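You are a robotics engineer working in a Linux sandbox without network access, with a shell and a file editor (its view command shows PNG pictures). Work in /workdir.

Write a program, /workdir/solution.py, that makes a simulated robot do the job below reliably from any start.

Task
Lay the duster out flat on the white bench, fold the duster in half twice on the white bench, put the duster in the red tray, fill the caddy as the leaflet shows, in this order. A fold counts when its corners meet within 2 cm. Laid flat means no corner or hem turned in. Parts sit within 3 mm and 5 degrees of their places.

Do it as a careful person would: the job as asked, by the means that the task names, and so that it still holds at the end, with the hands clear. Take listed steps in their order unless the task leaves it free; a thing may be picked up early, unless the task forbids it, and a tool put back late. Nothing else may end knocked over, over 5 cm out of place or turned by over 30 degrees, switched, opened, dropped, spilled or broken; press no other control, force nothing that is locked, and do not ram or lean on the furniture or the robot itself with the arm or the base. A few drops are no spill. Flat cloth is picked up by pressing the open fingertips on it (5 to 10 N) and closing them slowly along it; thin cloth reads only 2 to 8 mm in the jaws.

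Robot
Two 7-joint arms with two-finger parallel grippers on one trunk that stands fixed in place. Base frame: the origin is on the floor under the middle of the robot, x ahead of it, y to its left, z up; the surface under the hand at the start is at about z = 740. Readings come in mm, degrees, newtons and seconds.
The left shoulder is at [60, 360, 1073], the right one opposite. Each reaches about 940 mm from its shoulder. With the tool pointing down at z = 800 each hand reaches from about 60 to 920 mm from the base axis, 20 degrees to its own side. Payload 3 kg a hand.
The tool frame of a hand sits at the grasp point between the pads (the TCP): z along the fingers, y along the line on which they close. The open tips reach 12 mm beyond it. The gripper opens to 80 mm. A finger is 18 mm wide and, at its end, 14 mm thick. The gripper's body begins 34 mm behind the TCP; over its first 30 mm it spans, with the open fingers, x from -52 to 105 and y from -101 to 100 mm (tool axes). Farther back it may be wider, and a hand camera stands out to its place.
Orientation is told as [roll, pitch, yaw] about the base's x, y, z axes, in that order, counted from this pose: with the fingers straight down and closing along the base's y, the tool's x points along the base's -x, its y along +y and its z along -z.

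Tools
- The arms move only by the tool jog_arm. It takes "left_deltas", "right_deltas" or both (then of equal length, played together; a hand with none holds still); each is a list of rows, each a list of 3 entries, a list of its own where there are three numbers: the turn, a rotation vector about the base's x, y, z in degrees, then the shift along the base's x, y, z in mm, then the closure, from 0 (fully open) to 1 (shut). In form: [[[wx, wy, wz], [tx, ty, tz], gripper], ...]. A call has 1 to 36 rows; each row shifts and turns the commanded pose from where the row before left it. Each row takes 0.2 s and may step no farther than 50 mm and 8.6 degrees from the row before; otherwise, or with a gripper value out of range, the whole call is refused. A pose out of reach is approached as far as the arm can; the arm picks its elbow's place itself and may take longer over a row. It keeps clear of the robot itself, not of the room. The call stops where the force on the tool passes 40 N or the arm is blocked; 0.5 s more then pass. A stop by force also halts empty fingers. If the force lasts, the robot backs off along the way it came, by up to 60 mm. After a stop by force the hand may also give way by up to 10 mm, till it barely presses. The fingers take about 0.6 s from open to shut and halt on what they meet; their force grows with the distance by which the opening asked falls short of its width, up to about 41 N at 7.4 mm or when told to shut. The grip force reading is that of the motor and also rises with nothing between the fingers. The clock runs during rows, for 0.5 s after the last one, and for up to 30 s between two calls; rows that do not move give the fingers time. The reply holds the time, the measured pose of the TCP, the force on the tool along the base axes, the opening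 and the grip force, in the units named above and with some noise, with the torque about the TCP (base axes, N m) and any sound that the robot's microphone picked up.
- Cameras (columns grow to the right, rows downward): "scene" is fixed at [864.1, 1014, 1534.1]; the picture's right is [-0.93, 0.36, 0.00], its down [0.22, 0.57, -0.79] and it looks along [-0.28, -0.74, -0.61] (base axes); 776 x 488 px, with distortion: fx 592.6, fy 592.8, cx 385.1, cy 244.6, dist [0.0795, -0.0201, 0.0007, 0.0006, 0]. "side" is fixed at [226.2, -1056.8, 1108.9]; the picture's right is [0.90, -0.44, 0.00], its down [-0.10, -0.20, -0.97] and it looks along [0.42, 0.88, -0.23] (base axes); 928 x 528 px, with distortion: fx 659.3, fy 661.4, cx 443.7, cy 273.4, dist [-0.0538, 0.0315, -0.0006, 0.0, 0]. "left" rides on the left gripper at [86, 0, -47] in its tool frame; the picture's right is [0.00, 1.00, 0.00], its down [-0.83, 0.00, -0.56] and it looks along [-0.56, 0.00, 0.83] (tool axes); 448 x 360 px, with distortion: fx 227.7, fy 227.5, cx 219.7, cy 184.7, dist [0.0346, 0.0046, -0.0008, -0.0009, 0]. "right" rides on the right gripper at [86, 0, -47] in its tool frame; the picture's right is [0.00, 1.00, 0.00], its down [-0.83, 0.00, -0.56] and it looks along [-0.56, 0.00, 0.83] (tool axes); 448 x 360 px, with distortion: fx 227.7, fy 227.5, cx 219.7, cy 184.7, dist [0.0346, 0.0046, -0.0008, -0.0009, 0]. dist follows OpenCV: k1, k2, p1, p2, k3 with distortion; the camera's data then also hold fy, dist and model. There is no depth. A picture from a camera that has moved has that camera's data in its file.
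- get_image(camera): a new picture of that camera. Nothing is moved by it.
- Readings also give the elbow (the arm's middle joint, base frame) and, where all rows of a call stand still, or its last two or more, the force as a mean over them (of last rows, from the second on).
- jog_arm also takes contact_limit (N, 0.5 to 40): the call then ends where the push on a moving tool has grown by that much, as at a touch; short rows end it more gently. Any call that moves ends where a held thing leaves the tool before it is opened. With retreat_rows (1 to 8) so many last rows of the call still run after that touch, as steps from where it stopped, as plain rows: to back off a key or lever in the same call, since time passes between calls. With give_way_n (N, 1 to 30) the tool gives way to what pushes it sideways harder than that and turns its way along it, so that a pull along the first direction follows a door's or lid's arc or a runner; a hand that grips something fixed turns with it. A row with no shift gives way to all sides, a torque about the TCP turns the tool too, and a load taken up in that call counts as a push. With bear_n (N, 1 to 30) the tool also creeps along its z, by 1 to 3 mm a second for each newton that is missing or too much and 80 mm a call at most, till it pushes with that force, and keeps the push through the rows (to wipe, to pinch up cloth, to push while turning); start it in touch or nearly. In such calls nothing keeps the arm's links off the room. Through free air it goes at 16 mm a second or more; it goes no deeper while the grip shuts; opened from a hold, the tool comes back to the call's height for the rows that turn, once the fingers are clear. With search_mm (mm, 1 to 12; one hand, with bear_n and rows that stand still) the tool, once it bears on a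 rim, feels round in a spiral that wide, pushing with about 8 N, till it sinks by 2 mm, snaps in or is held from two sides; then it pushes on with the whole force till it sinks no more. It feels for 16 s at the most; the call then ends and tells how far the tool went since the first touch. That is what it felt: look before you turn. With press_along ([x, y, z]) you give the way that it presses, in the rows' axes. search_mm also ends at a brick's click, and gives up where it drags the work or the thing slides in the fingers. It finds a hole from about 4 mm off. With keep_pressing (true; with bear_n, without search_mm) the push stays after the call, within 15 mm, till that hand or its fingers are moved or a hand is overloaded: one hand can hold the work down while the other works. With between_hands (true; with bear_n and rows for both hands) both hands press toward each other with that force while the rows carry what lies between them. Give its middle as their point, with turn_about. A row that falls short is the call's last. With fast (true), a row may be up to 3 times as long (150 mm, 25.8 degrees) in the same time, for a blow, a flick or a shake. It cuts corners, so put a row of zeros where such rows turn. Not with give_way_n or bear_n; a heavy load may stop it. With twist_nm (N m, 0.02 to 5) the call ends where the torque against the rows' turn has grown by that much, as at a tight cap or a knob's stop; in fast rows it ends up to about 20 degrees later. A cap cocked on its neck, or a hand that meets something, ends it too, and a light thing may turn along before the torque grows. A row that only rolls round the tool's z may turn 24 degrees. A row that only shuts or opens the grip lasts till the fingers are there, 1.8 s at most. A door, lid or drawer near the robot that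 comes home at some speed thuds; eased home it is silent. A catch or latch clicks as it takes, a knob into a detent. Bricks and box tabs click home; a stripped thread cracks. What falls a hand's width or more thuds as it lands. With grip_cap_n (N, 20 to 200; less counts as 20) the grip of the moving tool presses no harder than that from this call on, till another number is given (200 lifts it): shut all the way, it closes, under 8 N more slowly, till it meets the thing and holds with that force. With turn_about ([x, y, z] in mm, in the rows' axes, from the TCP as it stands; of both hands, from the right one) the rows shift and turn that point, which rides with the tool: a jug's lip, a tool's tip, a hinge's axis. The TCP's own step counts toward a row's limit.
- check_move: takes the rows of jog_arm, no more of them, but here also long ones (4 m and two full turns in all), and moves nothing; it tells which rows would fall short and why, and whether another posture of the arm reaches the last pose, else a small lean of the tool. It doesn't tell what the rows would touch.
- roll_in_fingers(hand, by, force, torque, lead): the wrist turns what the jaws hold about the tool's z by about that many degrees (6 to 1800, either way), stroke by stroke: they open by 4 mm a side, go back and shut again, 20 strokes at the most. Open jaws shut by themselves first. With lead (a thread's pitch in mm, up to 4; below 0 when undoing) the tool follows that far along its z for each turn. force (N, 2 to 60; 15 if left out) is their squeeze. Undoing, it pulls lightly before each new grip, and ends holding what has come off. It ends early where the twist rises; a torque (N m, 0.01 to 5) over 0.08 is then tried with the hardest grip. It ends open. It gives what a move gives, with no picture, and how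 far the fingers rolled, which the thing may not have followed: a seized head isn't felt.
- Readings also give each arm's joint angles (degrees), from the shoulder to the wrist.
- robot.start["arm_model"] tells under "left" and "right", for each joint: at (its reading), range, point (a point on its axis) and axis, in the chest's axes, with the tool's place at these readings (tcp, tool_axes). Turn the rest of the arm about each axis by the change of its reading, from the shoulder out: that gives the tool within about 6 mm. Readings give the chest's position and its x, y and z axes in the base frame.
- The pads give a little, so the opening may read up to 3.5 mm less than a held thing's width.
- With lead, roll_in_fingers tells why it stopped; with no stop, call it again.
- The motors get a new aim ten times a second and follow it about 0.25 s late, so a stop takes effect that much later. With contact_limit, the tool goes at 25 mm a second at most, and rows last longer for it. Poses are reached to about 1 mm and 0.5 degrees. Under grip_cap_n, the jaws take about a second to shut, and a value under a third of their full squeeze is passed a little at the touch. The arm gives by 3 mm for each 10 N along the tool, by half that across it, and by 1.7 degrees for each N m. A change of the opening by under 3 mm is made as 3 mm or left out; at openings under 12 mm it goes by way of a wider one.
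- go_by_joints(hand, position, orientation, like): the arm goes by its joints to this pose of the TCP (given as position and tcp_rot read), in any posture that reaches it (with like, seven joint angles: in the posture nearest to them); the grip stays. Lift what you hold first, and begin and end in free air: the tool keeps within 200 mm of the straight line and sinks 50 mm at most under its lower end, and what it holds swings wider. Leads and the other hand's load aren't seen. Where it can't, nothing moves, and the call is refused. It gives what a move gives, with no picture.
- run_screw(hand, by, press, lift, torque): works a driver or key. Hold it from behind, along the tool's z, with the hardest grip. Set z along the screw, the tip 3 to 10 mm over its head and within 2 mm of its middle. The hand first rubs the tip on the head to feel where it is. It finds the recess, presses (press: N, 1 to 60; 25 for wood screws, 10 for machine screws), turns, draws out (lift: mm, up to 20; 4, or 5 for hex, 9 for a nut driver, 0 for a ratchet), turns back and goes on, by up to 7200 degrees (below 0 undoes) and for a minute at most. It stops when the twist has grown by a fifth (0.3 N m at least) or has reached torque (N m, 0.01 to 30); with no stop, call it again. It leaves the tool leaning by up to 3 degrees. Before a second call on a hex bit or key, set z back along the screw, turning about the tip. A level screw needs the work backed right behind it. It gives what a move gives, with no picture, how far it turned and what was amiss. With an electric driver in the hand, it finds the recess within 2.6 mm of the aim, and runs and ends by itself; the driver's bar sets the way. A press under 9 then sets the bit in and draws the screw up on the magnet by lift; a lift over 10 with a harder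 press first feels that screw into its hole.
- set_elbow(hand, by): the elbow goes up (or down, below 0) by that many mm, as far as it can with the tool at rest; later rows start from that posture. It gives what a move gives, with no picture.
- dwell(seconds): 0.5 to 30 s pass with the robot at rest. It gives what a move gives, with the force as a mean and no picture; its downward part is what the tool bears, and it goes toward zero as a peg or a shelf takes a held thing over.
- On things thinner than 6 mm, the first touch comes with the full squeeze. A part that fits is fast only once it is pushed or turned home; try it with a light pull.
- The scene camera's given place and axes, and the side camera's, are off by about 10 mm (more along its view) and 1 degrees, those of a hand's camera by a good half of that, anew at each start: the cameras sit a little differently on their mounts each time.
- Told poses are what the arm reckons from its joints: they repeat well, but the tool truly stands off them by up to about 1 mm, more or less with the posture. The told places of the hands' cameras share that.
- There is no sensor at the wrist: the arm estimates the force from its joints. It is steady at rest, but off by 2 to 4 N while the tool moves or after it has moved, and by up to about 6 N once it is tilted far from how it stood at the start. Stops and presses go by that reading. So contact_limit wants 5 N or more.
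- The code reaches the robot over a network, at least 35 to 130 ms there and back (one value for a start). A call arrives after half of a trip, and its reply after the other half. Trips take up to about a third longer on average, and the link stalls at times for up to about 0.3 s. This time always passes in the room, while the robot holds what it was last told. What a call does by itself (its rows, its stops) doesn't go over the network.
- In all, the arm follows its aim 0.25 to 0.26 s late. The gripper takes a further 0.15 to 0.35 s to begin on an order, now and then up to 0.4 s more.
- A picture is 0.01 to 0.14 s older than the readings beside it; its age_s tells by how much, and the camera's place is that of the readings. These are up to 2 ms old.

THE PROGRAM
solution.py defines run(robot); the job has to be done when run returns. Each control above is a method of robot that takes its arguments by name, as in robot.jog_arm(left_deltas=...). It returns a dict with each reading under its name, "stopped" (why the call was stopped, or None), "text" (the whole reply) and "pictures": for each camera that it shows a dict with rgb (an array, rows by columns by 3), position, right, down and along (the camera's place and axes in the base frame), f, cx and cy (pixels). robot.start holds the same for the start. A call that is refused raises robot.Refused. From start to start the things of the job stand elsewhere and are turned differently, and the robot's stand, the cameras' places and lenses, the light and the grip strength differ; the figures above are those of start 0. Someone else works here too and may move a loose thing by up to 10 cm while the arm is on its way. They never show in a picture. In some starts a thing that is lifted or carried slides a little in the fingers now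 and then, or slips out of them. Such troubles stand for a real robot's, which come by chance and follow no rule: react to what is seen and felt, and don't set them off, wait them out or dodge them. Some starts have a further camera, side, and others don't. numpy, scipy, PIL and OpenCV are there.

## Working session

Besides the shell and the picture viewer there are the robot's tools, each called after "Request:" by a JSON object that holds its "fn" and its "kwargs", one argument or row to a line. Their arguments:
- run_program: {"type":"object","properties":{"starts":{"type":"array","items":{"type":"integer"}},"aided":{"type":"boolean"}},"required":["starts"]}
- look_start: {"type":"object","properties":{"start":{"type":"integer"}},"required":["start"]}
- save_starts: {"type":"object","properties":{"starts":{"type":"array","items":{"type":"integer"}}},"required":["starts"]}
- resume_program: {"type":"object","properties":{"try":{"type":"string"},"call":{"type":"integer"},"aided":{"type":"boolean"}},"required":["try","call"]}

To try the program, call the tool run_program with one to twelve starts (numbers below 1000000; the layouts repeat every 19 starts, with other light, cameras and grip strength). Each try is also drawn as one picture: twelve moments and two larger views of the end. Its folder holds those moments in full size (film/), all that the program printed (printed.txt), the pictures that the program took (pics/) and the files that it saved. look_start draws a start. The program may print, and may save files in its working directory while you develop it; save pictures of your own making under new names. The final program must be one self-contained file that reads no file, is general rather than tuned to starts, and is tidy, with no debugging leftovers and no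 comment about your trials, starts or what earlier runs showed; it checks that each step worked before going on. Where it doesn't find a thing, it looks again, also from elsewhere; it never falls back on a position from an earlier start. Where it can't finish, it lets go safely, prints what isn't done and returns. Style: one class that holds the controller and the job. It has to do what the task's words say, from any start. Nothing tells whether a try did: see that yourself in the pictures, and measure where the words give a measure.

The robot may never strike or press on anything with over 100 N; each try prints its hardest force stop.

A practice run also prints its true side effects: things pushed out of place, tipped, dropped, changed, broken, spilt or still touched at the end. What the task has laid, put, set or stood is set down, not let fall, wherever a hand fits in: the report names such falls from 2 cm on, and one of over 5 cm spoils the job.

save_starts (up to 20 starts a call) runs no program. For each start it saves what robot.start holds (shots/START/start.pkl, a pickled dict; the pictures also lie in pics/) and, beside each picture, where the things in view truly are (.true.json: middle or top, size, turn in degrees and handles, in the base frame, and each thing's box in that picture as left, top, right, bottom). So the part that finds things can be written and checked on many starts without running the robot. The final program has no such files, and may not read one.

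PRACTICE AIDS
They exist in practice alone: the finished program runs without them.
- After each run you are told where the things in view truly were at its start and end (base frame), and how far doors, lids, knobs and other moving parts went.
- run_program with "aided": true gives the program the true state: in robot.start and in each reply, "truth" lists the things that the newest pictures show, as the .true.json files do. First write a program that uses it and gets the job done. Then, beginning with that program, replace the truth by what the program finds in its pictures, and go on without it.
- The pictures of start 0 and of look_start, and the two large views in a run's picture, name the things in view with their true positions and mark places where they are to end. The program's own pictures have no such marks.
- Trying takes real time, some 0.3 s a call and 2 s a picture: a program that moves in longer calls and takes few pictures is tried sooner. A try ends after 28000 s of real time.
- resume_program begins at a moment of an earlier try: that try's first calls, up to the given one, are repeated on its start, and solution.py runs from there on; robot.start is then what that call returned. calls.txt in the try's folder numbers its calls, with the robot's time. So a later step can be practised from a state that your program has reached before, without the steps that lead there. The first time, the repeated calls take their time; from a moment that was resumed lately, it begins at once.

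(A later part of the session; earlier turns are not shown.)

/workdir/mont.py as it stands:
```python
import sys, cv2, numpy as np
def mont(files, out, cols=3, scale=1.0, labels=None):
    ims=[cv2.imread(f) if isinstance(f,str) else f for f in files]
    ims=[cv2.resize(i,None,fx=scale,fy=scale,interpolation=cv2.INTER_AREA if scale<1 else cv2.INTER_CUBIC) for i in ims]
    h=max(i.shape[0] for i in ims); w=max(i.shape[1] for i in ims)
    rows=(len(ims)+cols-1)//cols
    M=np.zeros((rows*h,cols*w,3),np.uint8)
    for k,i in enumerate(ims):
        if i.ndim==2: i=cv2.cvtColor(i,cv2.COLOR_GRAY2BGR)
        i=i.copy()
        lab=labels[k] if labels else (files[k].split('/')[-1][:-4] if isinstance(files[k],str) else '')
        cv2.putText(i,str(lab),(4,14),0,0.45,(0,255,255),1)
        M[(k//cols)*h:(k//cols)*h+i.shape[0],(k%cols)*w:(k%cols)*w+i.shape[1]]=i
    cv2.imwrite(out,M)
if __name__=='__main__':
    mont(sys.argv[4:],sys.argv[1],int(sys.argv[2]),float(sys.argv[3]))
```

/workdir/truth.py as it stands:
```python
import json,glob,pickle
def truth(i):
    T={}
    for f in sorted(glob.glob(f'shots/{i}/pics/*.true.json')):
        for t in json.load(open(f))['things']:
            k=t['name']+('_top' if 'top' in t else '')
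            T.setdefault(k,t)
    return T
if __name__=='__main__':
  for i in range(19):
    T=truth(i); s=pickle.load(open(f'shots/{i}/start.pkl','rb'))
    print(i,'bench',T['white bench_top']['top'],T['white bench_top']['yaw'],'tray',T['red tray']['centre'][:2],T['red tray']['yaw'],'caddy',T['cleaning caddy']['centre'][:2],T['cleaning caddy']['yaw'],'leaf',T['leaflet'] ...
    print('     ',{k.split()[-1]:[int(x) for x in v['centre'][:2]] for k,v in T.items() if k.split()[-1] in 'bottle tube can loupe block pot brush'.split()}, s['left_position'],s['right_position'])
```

View /workdir/v/a.png

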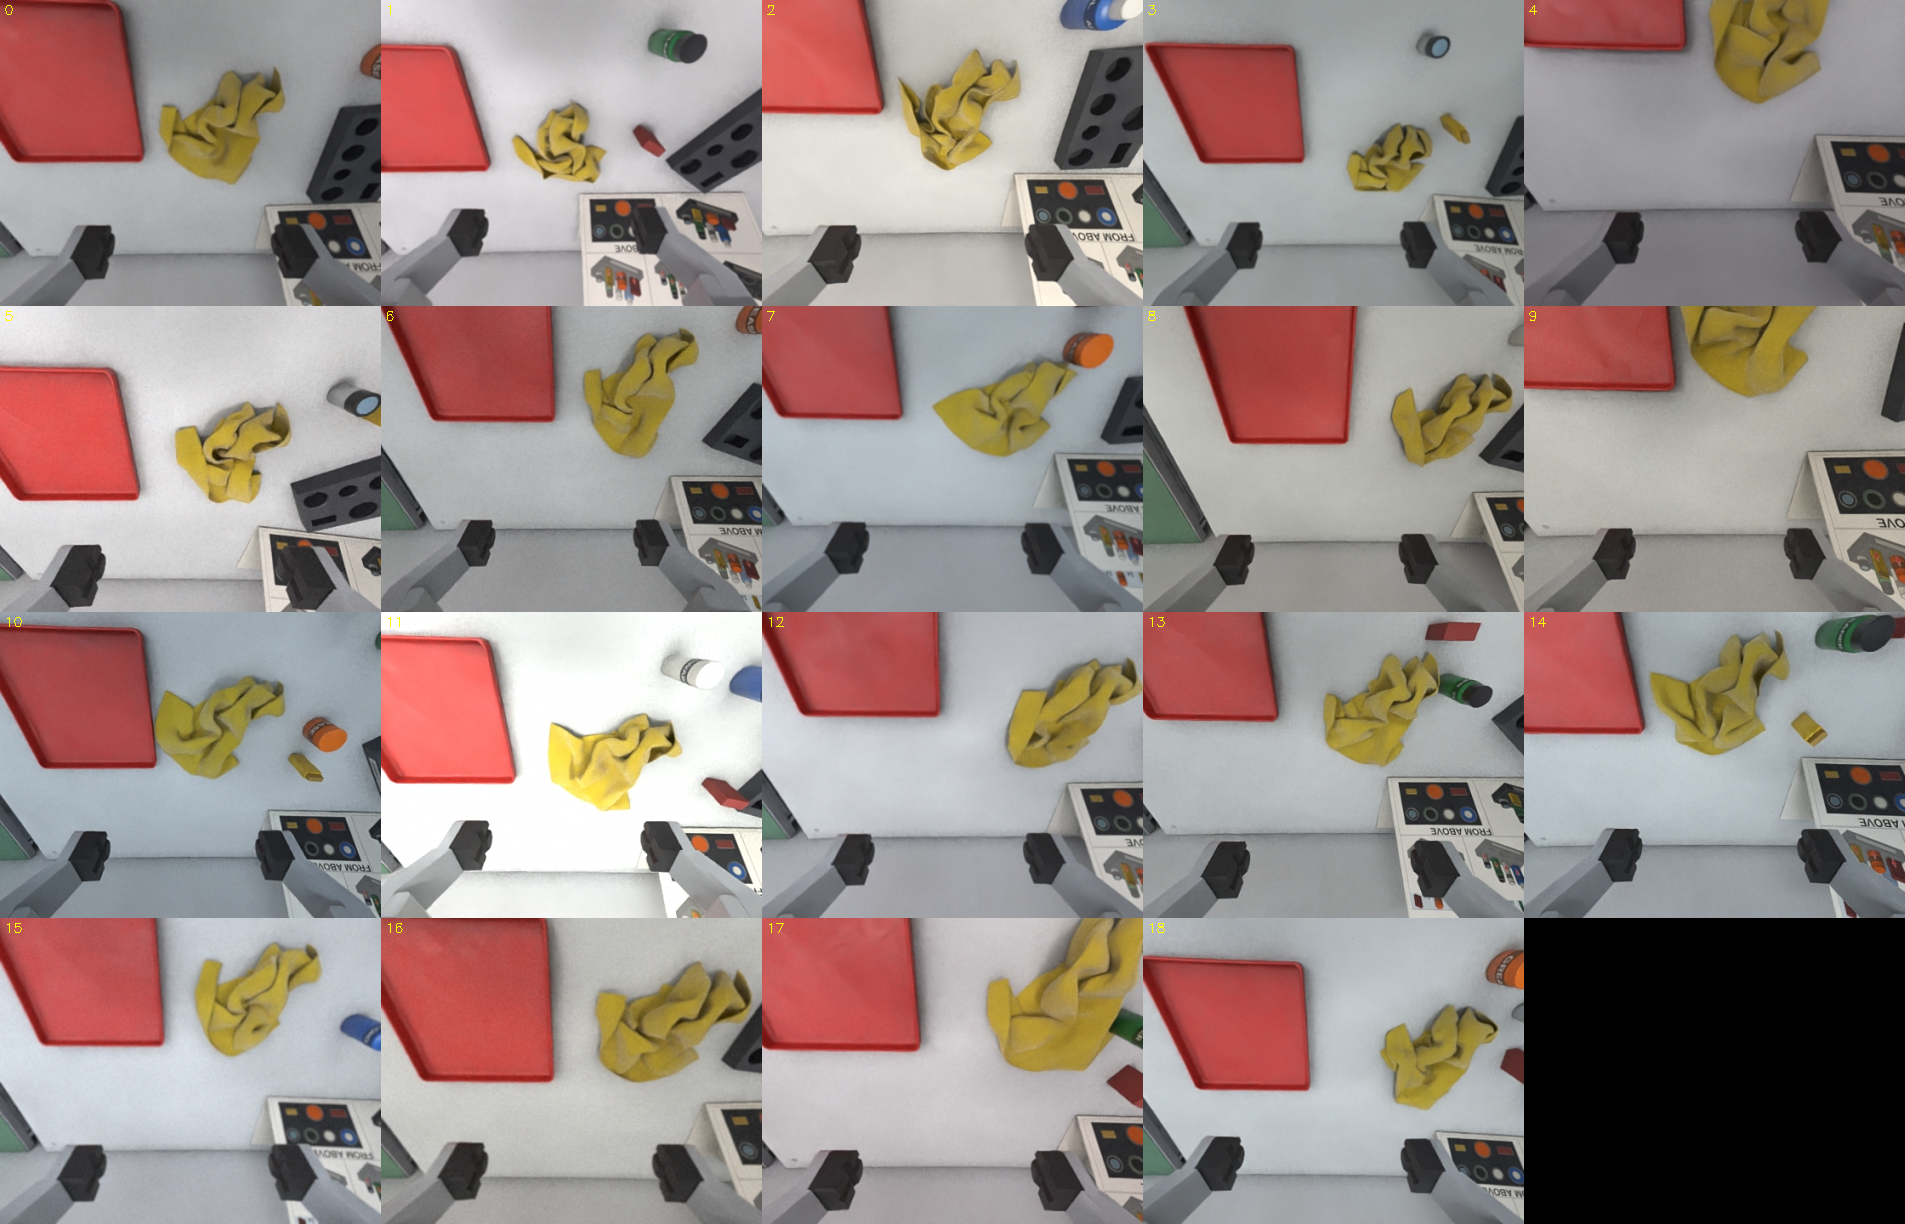

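```bash
cd /workdir; python3 -c "
import cv2
a=cv2.imread('shots/18/pics/000_scene.png')[30:330,50:400]
b=cv2.imread('shots/3/pics/000_scene.png')[120:420,40:390]
from mont import *
mont([a,b],'v/a.png',2,2.7)
mont([f'shots/{i}/pics/000_left.png' for i in range(0,12)],'v/b.png',4,1,list(range(0,19)))
"
```

```text
(no output)
```

View /workdir/v/a.png

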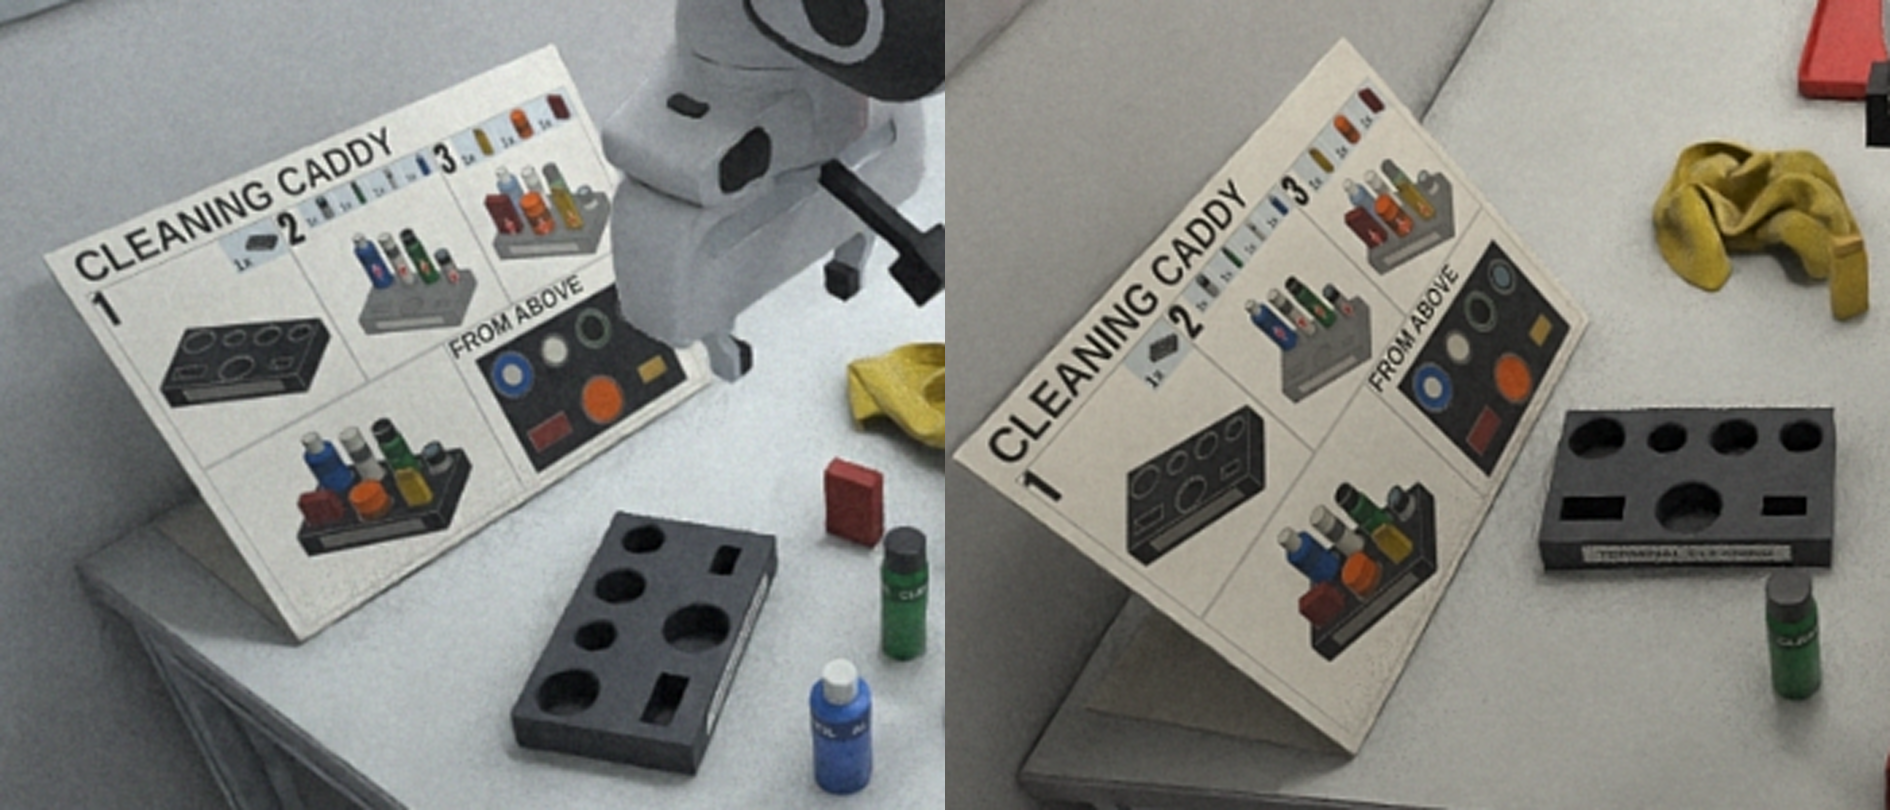

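View /workdir/v/b.png

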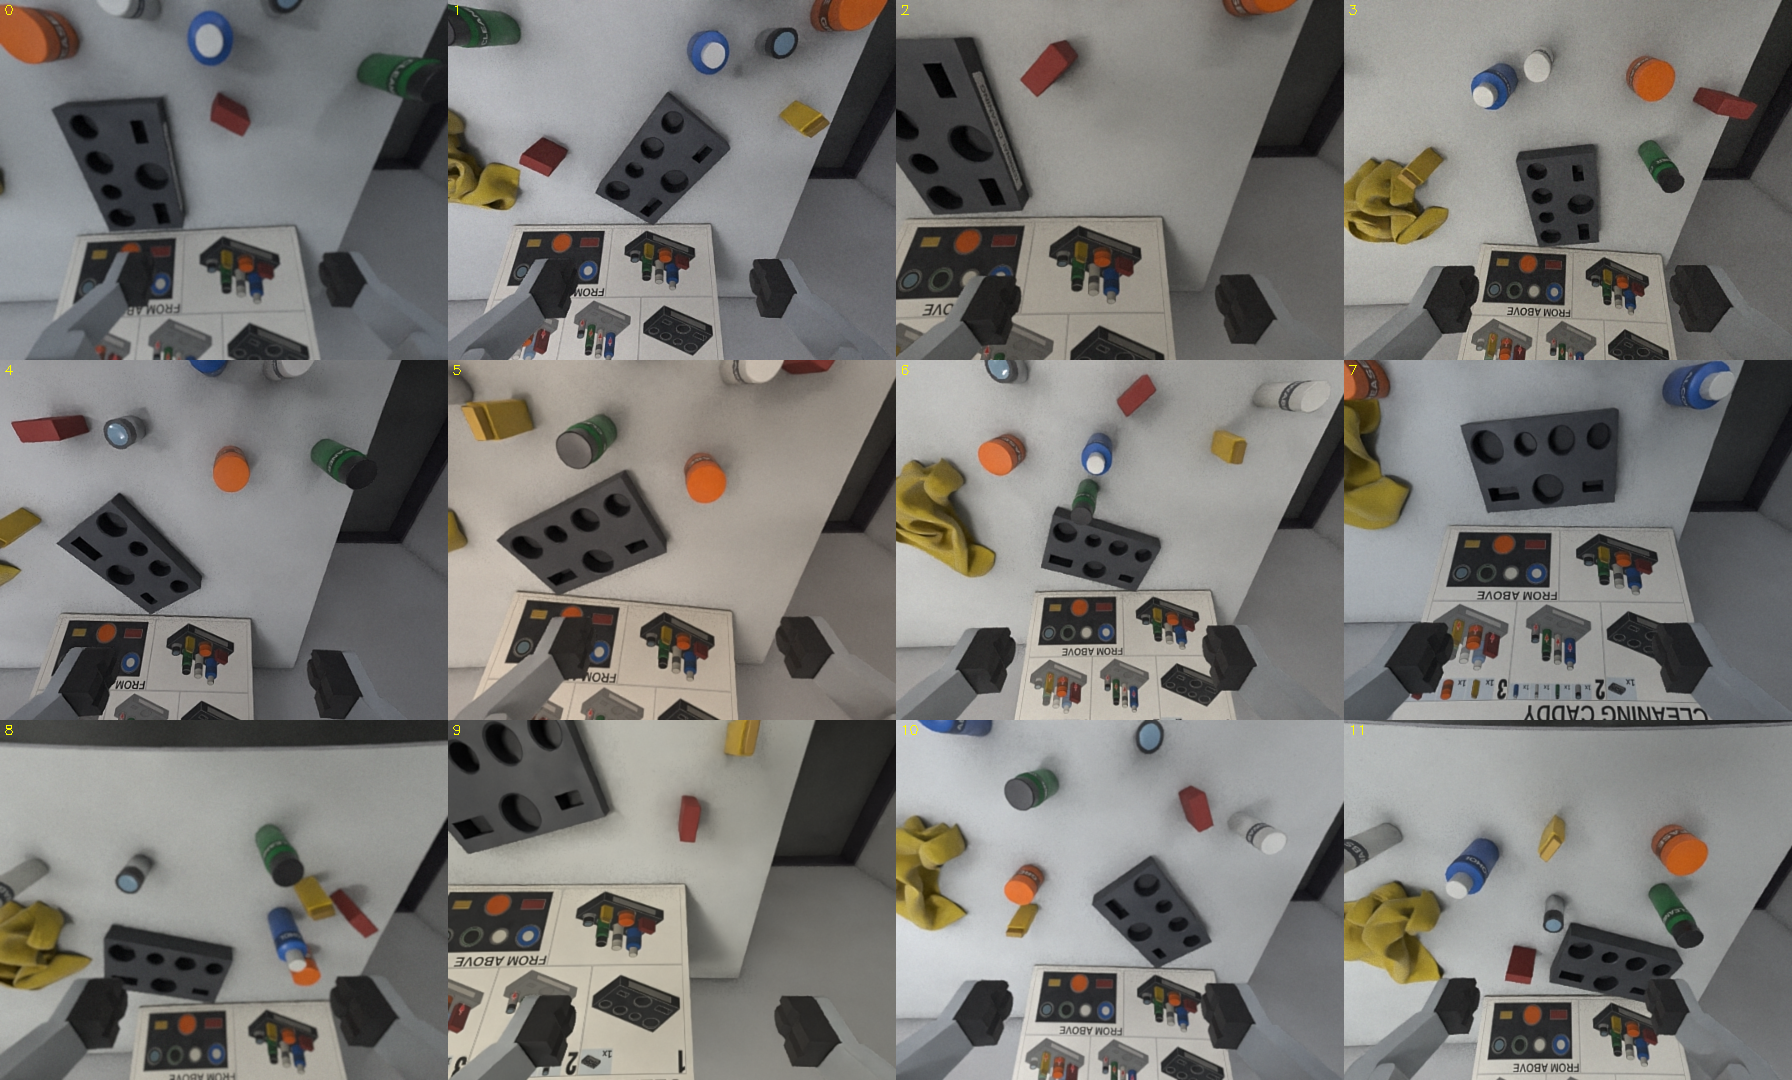

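```bash
cd /workdir
cat > lib.py <<'E'
import time, math, json, pickle
import numpy as np, cv2
from scipy.spatial.transform import Rotation as Rot

R0 = np.diag([-1.0, 1.0, -1.0])
def rpy(r=0, p=0, y=0):
    return Rot.from_euler('xyz', [r, p, y], degrees=True).as_matrix() @ R0
def unit(v):
    v = np.asarray(v, float); return v / (np.linalg.norm(v) + 1e-12)
def frame(z, y):
    z = unit(z); y = np.asarray(y, float); y = unit(y - z * (y @ z))
    return np.column_stack([np.cross(y, z), y, z])

class X:
    def __init__(s, robot):
        s.r = robot; s.last = robot.start; s.t0 = time.time()
        s.g = {h: (0.0 if robot.start[h + '_grip_width'] > 70 else 1.0 if robot.start[h + '_grip_width'] < 12 else 1 - robot.start[h + '_grip_width'] / 80) for h in ('left', 'right')}
        s.truth = {}
        s.take(robot.start)
    def take(s, rep):
        if 'left_position' in rep: s.last = rep
        for t in rep.get('truth', []) or []:
            s.truth[t['name'] + ('_top' if 'top' in t else '')] = t
        return rep
    def pos(s, h): return np.array(s.last[h + '_position'], float)
    def rot(s, h): return rpy(*s.last[h + '_tcp_rot'])
    def say(s, *a):
        print('[%5.1f|%5.0f]' % (s.last['time'], time.time() - s.t0), *a, flush=True)
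    def st(s, h, tag=''):
        L = s.last
        s.say(tag, h, L[h + '_position'], L[h + '_tcp_rot'], 'F', L[h + '_wrist_force'], 'w', L[h + '_grip_width'], L[h + '_finger_force'], L['stopped'])
    def path(s, paths, **kw):
        # paths: hand -> list of (pos, rot, grip)
        rows = {}
        for h, pts in paths.items():
            p, R = s.pos(h), s.rot(h); out = []
            for q, Q, g in pts:
                w = Rot.from_matrix(Q @ R.T).as_rotvec(degrees=True)
                out.append([[float(x) for x in w], [float(x) for x in np.asarray(q) - p], float(g)]); p, R = np.asarray(q, float), Q
                s.g[h] = g
            rows[h] = out
        n = len(next(iter(rows.values())))
        for i in range(0, n, 36):
            rep = s.take(s.r.jog_arm(**{h + '_deltas': v[i:i + 36] for h, v in rows.items()}, **kw))
            if rep['stopped']: s.say('STOP', rep['stopped']); break
        return rep
    def line(s, a, b, n):
        w = Rot.from_matrix(b[1] @ a[1].T).as_rotvec()
        return [(a[0] + (b[0] - a[0]) * k / n, Rot.from_rotvec(w * k / n).as_matrix() @ a[1], a[2] + (b[2] - a[2]) * k / n) for k in range(1, n + 1)]
    def go(s, step=45, hold=0, **kw):
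        # left=[(pos, rot, grip), ...] waypoints
        W = {h: kw.pop(h) for h in ('left', 'right') if h in kw}
        W = {h: (w if isinstance(w, list) else [w]) for h, w in W.items()}
        cur = {h: (s.pos(h), s.rot(h), s.g[h]) for h in W}; P = {h: [] for h in W}
        for k in range(len(next(iter(W.values())))):
            nx = {}
            for h in W:
                w = tuple(W[h][k]) + (None,) * 3
                nx[h] = (cur[h][0] if w[0] is None else np.array(w[0], float), cur[h][1] if w[1] is None else w[1], cur[h][2] if w[2] is None else w[2])
            n = max(max(1, math.ceil(np.linalg.norm(nx[h][0] - cur[h][0]) / step), math.ceil(np.degrees(Rot.from_matrix(nx[h][1] @ cur[h][1].T).magnitude()) / 8.3)) for h in W)
            for h in W: P[h] += s.line(cur[h], nx[h], n); cur[h] = nx[h]
        for h in W: P[h] += [cur[h]] * hold
        return s.path(P, **kw)
    def grip(s, n=1, hold=0, **kw):
        G = {h: kw.pop(h) for h in ('left', 'right') if h in kw}
        rows = {h + '_deltas': [[[0, 0, 0], [0, 0, 0], float(s.g[h] + (g - s.g[h]) * min(k, n) / n)] for k in range(1, n + 1 + hold)] for h, g in G.items()}
        s.g.update(G)
        return s.take(s.r.jog_arm(**rows, **kw))
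    def pic(s, cam):
        rep = s.take(s.r.get_image(camera=cam)); return rep['pictures'][cam]
    def duster(s, tag=''):
        d = s.truth['duster']; s.say(tag, {k: v for k, v in d.items() if k not in ('name', 'box')}); return np.array(d['own_corners'])
E
cat > mk.sh <<'E'
#!/bin/sh
cat lib.py "$1" > solution.py; python3 -m py_compile solution.py
E
chmod +x mk.sh
cat > e1.py <<'E'

def run(robot):
    x = X(robot)
    c = x.duster()
    rep = x.go(right=([560, 0, 960], rpy(0, 20, 0)), left=([400, 450, 1100], None))
    print(rep.keys(), list(rep['pictures'].keys()), rep['text']); x.st('right')
    p = x.pic('right'); x.say('pic')
    print(x.r.get_image(camera='right').keys())
    q = c[3] + np.array([-8, -14, 0])
    x.go(right=([q[0], q[1], 800], rpy(0, 0, 0), 0.5)); x.st('right')
    x.go(right=([q[0], q[1], 762], None), step=20); x.st('right')
    x.pic('right')
    x.go(right=([q[0], q[1], 740], None), step=4, contact_limit=6); x.st('right', 'touch')
    x.grip(right=1, n=8, hold=2, bear_n=7); x.st('right', 'pinch')
    x.pic('right')
    x.go(right=([q[0], q[1] - 50, 900], None), step=30); x.st('right', 'lift')
    x.go(right=([560, -100, 1220], None), step=45, hold=5); x.st('right', 'lift')
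    x.pic('side'); x.pic('scene'); x.duster()
E
./mk.sh e1.py
```

```text
(no output)
```

Request:
{"fn": "run_program", "kwargs": {
  "starts": [0],
  "aided": true
}}

```text
start 0: the program ran to its end; ended at 15 s after 13 calls; force stops 0; side effects: kit cloth is still touched; picture: runs/002_start0/film.png
truly, at the start (base frame, mm): duster middle [550.0, -4.0, 762.0], its own corners [[452.0, 65.0, 750.0], [511.0, -35.0, 742.0], [512.0, -84.0, 755.0], [622.0, 50.0, 741.0]], 28% lying open; white bench top [648.0, 50.0, 740.0], turned -90.0 degrees; red tray top [498.0, -275.0, 744.0], turned -90.0 degrees; cleaning caddy middle [621.0, 270.0, 757.0], turned -176.0 degrees; alcohol bottle middle [447.0, 396.0, 792.0], turned -6.0 degrees; swab tube middle [419.0, 326.0, 791.0], turned 10.0 degrees; contact cleaner can middle [482.0, 592.0, 794.0], turned -78.0 degrees; inspection loupe middle [414.0, 464.0, 769.0], turned 41.0 degrees; abrasive block middle [525.0, 416.0, 772.0], turned -118.0 degrees; grease pot middle [448.0, 218.0, 770.0], turned 63.0 degrees; terminal brush middle [355.0, 509.0, 781.0], turned -93.0 degrees; red tray middle [498.0, -275.0, 752.0], turned -90.0 degrees; leaflet middle [854.0, 342.0, 873.0], turned -87.0 degrees
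truly, at the end (base frame, mm): duster middle [554.0, -94.0, 1081.0], its own corners [[549.0, -104.0, 1004.0], [493.0, -82.0, 894.0], [601.0, -73.0, 962.0], [614.0, -62.0, 1163.0]], 14% lying open; white bench top [648.0, 50.0, 740.0], turned -90.0 degrees; red tray top [498.0, -275.0, 744.0], turned -90.0 degrees; cleaning caddy middle [621.0, 270.0, 757.0], turned -176.0 degrees; alcohol bottle middle [447.0, 396.0, 792.0], turned -6.0 degrees; swab tube middle [419.0, 326.0, 791.0], turned 10.0 degrees; contact cleaner can middle [482.0, 592.0, 794.0], turned -78.0 degrees; inspection loupe middle [414.0, 464.0, 769.0], turned 41.0 degrees; abrasive block middle [525.0, 416.0, 772.0], turned -118.0 degrees; grease pot middle [448.0, 218.0, 770.0], turned 63.0 degrees; terminal brush middle [355.0, 509.0, 781.0], turned -93.0 degrees
st_force', 'right_torque', 'right_grip_width', 'right_finger_force', 'right_joint angles', 'right_elbow', "left joints allow a turn about the tool's z of", "right joints allow a turn about the tool's z of", 'chest position', 'chest axes', 'truth', 'pictures']) [] time: 1.4
left_position: [399.4, 449.7, 1099.2]
left_tcp_rot: [-0.1, -0.2, 0.1]
left_wrist_force: [-0.2, 0.4, -0.4]
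left_torque: [-0.01, -0.04, -0.05]
left_grip_width: 80.0
left_finger_force: 0.1
left_joint angles: [-10.4, -37.0, -3.9, 149.2, -2.4, 67.6, -12.6]
left_elbow: [-64.0, 342.8, 1375.1]
right_position: [560.0, -0.1, 959.9]
right_tcp_rot: [-0.1, 20.1, 0.1]
right_wrist_force: [0.1, 0.1, 1.2]
right_torque: [-0.03, -0.24, 0.08]
right_grip_width: 80.0
right_finger_force: 0.0
right_joint angles: [25.7, 28.3, 8.3, 93.8, 7.1, 75.3, 30.6]
right_elbow: [254.9, -253.0, 1311.9]
left joints allow a turn about the tool's z of: [250.0, -190.0]
right joints allow a turn about the tool's z of: [90.0, -270.0]
chest position: [-0.1, 0.1, 1073.0]
chest axes: [[1.0, 0.0001, -0.0001], [-0.0001, 1.0, -0.0001], [0.0001, 0.0001, 1.0]]
[  1.4|    2]  right [560.0, -0.1, 959.9] [-0.1, 20.1, 0.1] F [0.1, 0.1, 1.2] w 80.0 0.0 None
[  1.4|    5] pic
dict_keys(['stopped', 'text', 'taken', 'truth', 'pictures'])
[  3.0|    9]  right [614.3, 36.4, 800.2] [0.1, 0.1, -0.1] F [-1.4, 0.2, 1.6] w 40.0 0.2 None
[  4.0|   12]  right [614.3, 35.8, 762.1] [0.2, 0.0, -0.1] F [-1.9, 1.3, 1.1] w 40.0 0.1 None
[  5.5|   20] STOP stopped in row 4 (right hand): the force on the tool changed by as much as was asked; the commanded pose now lies on the row's line, as far along as the tool got
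[  5.5|   20] touch right [615.0, 36.3, 755.9] [0.1, 0.0, -0.1] F [0.2, 0.2, 1.6] w 40.0 0.3 stopped in row 4 (right hand): the force on the tool changed by as much as was asked; the commanded pose now lies on the row's line, as far along as the tool got
[ 10.0|   39] pinch right [614.6, 36.8, 755.5] [0.2, -0.2, -0.3] F [-0.7, 1.4, 7.1] w 2.2 41.6 None
[ 11.8|   53] lift right [613.1, -15.8, 896.9] [0.1, 0.0, -0.3] F [-1.2, 0.0, -0.2] w 2.2 40.7 None
[ 15.0|   69] lift right [560.6, -99.6, 1219.5] [0.2, 0.0, -0.3] F [-0.2, 0.3, -0.6] w 2.2 41.4 None
[ 15.0|   82]  {'centre': [553.0, -94.0, 1081.0], 'corners': [[492.0, -82.0, 895.0], [484.0, -175.0, 972.0], [640.0, -100.0, 1189.0], [620.0, -31.0, 1023.0]], 'top_z': 1237.0, 'own_corners': [[549.0, -105.0, 1004.0], [492.0, -82.0, 895.0], [601.0, -75.0, 962.0], [614.0, -62.0, 1163.0]], 'lies_open': 0.14}
```

```bash
cd /workdir; ls
```

```text
__pycache__
e1.py
lib.py
mk.sh
mont.py
pics
runs
shots
solution.py
start0
truth.py
v
```

```bash
cd /workdir; ls -R runs/002_start0; cat runs/002_start0/calls.txt | cut -c1-200; python3 mont.py v/a.png 2 2 runs/002_start0/pics/*right.png
```

```text
runs/002_start0:
calls.txt
film
film.png
pics
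printed.txt
solution.py

runs/002_start0/film:
00_0s.png
01_0s.png
02_5s.png
03_5s.png
04_5s.png
05_12s.png
06_12s.png
07_15s.png
08_15s.png
09_15s.png
10_15s.png
11_15s.png

runs/002_start0/pics:
000_left.json
000_left.png
000_right.json
000_right.png
000_scene.json
000_scene.png
000_side.json
000_side.png
002_right.json
002_right.png
003_right.json
003_right.png
006_right.json
006_right.png
010_right.json
010_right.png
014_side.json
014_side.png
015_scene.json
015_scene.png
1 1.4 s jog_arm
2 1.4 s get_image
3 1.5 s get_image
4 3.0 s jog_arm
5 4.0 s jog_arm
6 4.1 s get_image
7 5.5 s jog_arm
8 10.0 s jog_arm
9 10.1 s get_image
10 11.8 s jog_arm
11 15.0 s jog_arm
12 15.1 s get_image
13 15.1 s get_image
```

View /workdir/runs/002_start0/film.png

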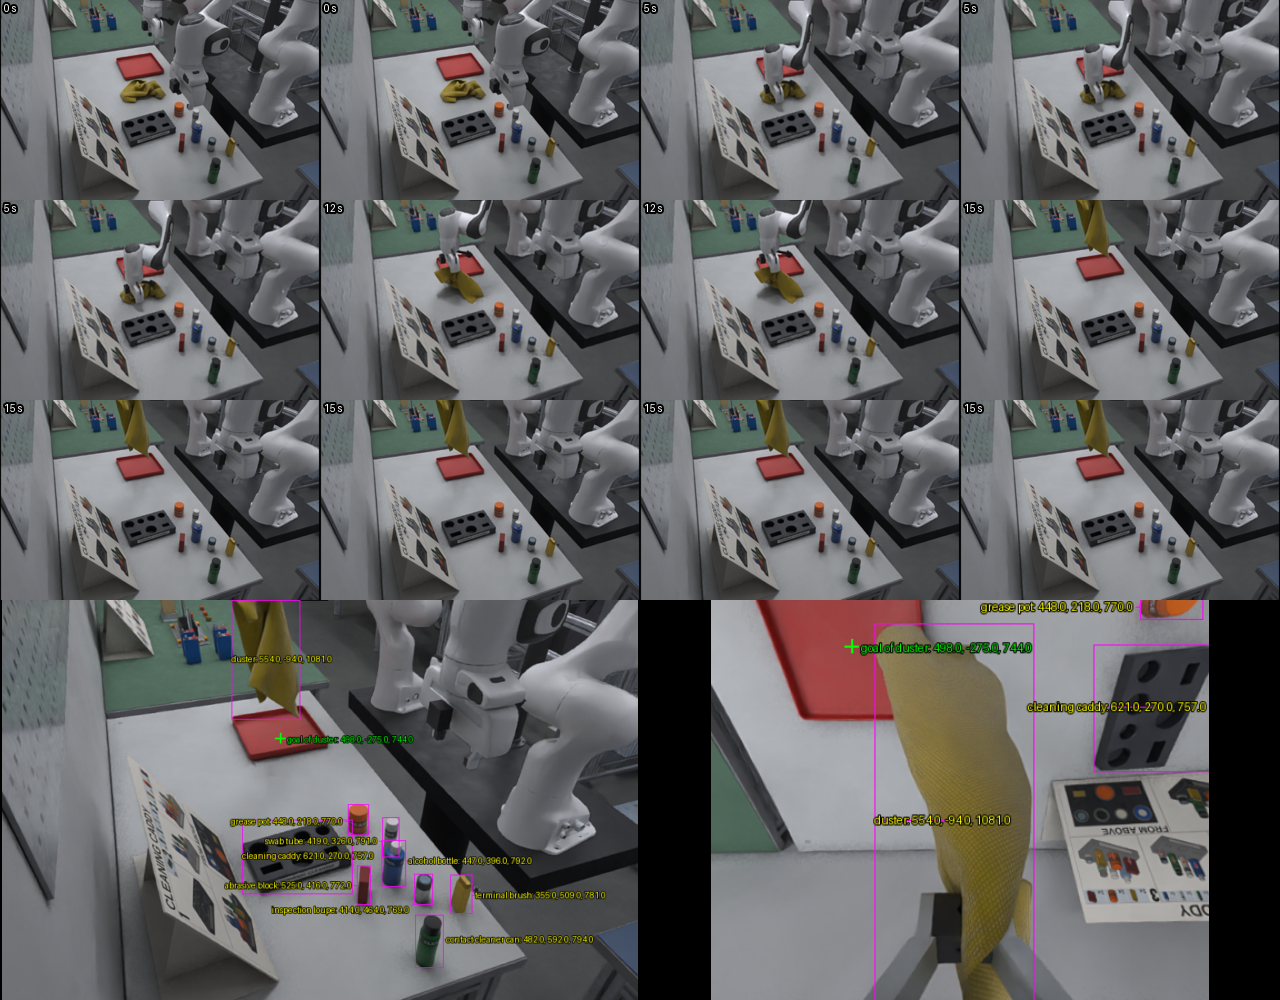

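View /workdir/v/a.png

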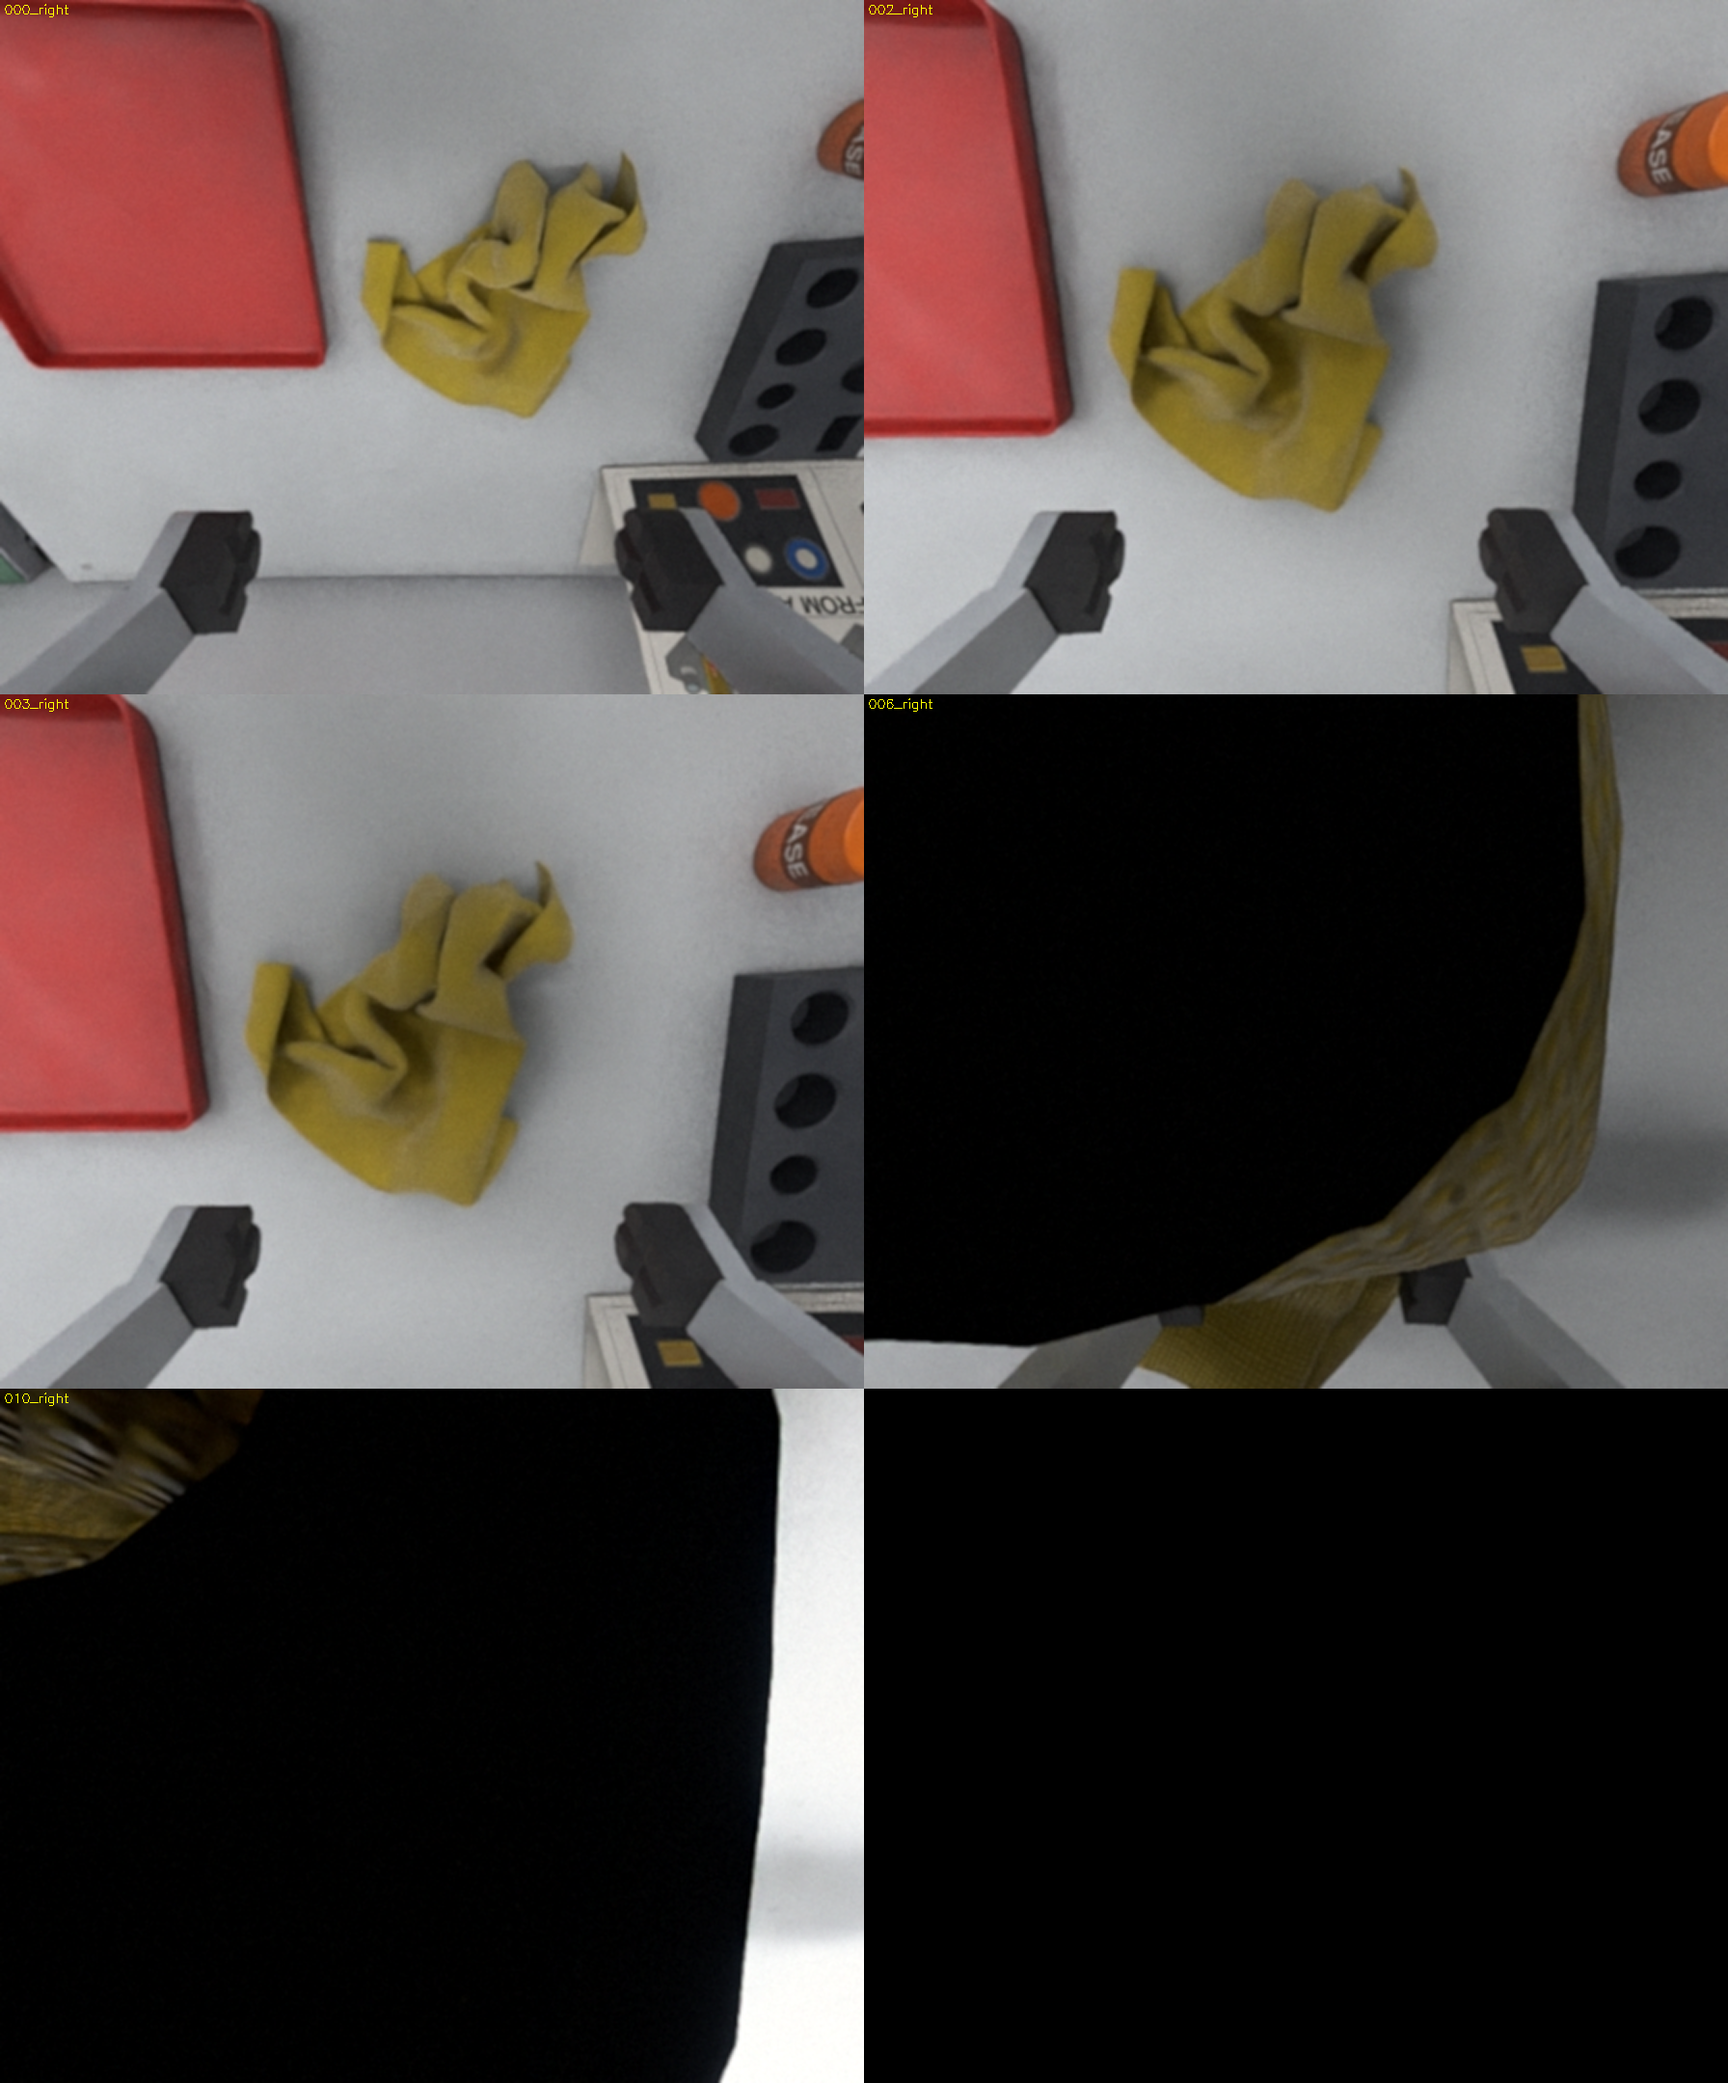

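```bash
cd /workdir; cat > e2.py <<'E'

def side_rot(h, az=20, dip=15):
    sg = 1 if h == 'left' else -1
    a, d = np.radians(az), np.radians(dip)
    z = np.array([np.sin(a) * np.cos(d), -sg * np.cos(a) * np.cos(d), -np.sin(d)])
    return frame(z, np.cross(z, [0, 0, 1.0]))

def run(robot):
    x = X(robot)
    c = x.duster()
    q = np.array(x.truth['duster']['centre'])
    RL = side_rot('left')
    H = np.array([480, 0, 1330.])
    x.go(right=([q[0], q[1], 880], rpy(0, 0, 0), 0.4), left=([400, 330, 1120], RL)); x.st('left')
    x.go(right=([q[0], q[1], 765], None), step=25); x.st('right')
    x.grip(right=1); x.st('right', 'pinch')
    x.go(right=[([q[0], q[1], 1050], None), (H, None)], step=45, hold=3); x.st('right', 'lift')
    x.duster('nopic')
    x.pic('left'); c = x.duster('hang')
    lo = c[np.argmin(c[:, 2])] + [0, 0, 18]
    x.go(left=[(lo - 110 * RL[:, 2], RL, 0)]); x.pic('left'); c = x.duster('near')
    lo = c[np.argmin(c[:, 2])] + [0, 0, 18]
    x.go(left=[(lo + 3 * RL[:, 2], RL, 0)], step=30); x.st('left')
    x.grip(left=1); x.st('left', 'air grasp'); x.pic('left')
    x.grip(right=0)
    RR = side_rot('right')
    x.go(right=[([450, -250, 1330], None), ([380, -330, 1230], side_rot('right', 20, -10))], left=[(x.pos('left') + [0, 0, 40], None), (H, rpy(0, 0, 0))], hold=4); x.st('right'); x.st('left')
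    for k in range(4):
        x.pic('right'); x.duster('corner hang')
        if k < 3: x.go(left=(H, rpy(0, 0, -45 * (k + 1))), hold=3); x.st('left')
    x.pic('scene')
E
./mk.sh e2.py
```

```text
(no output)
```

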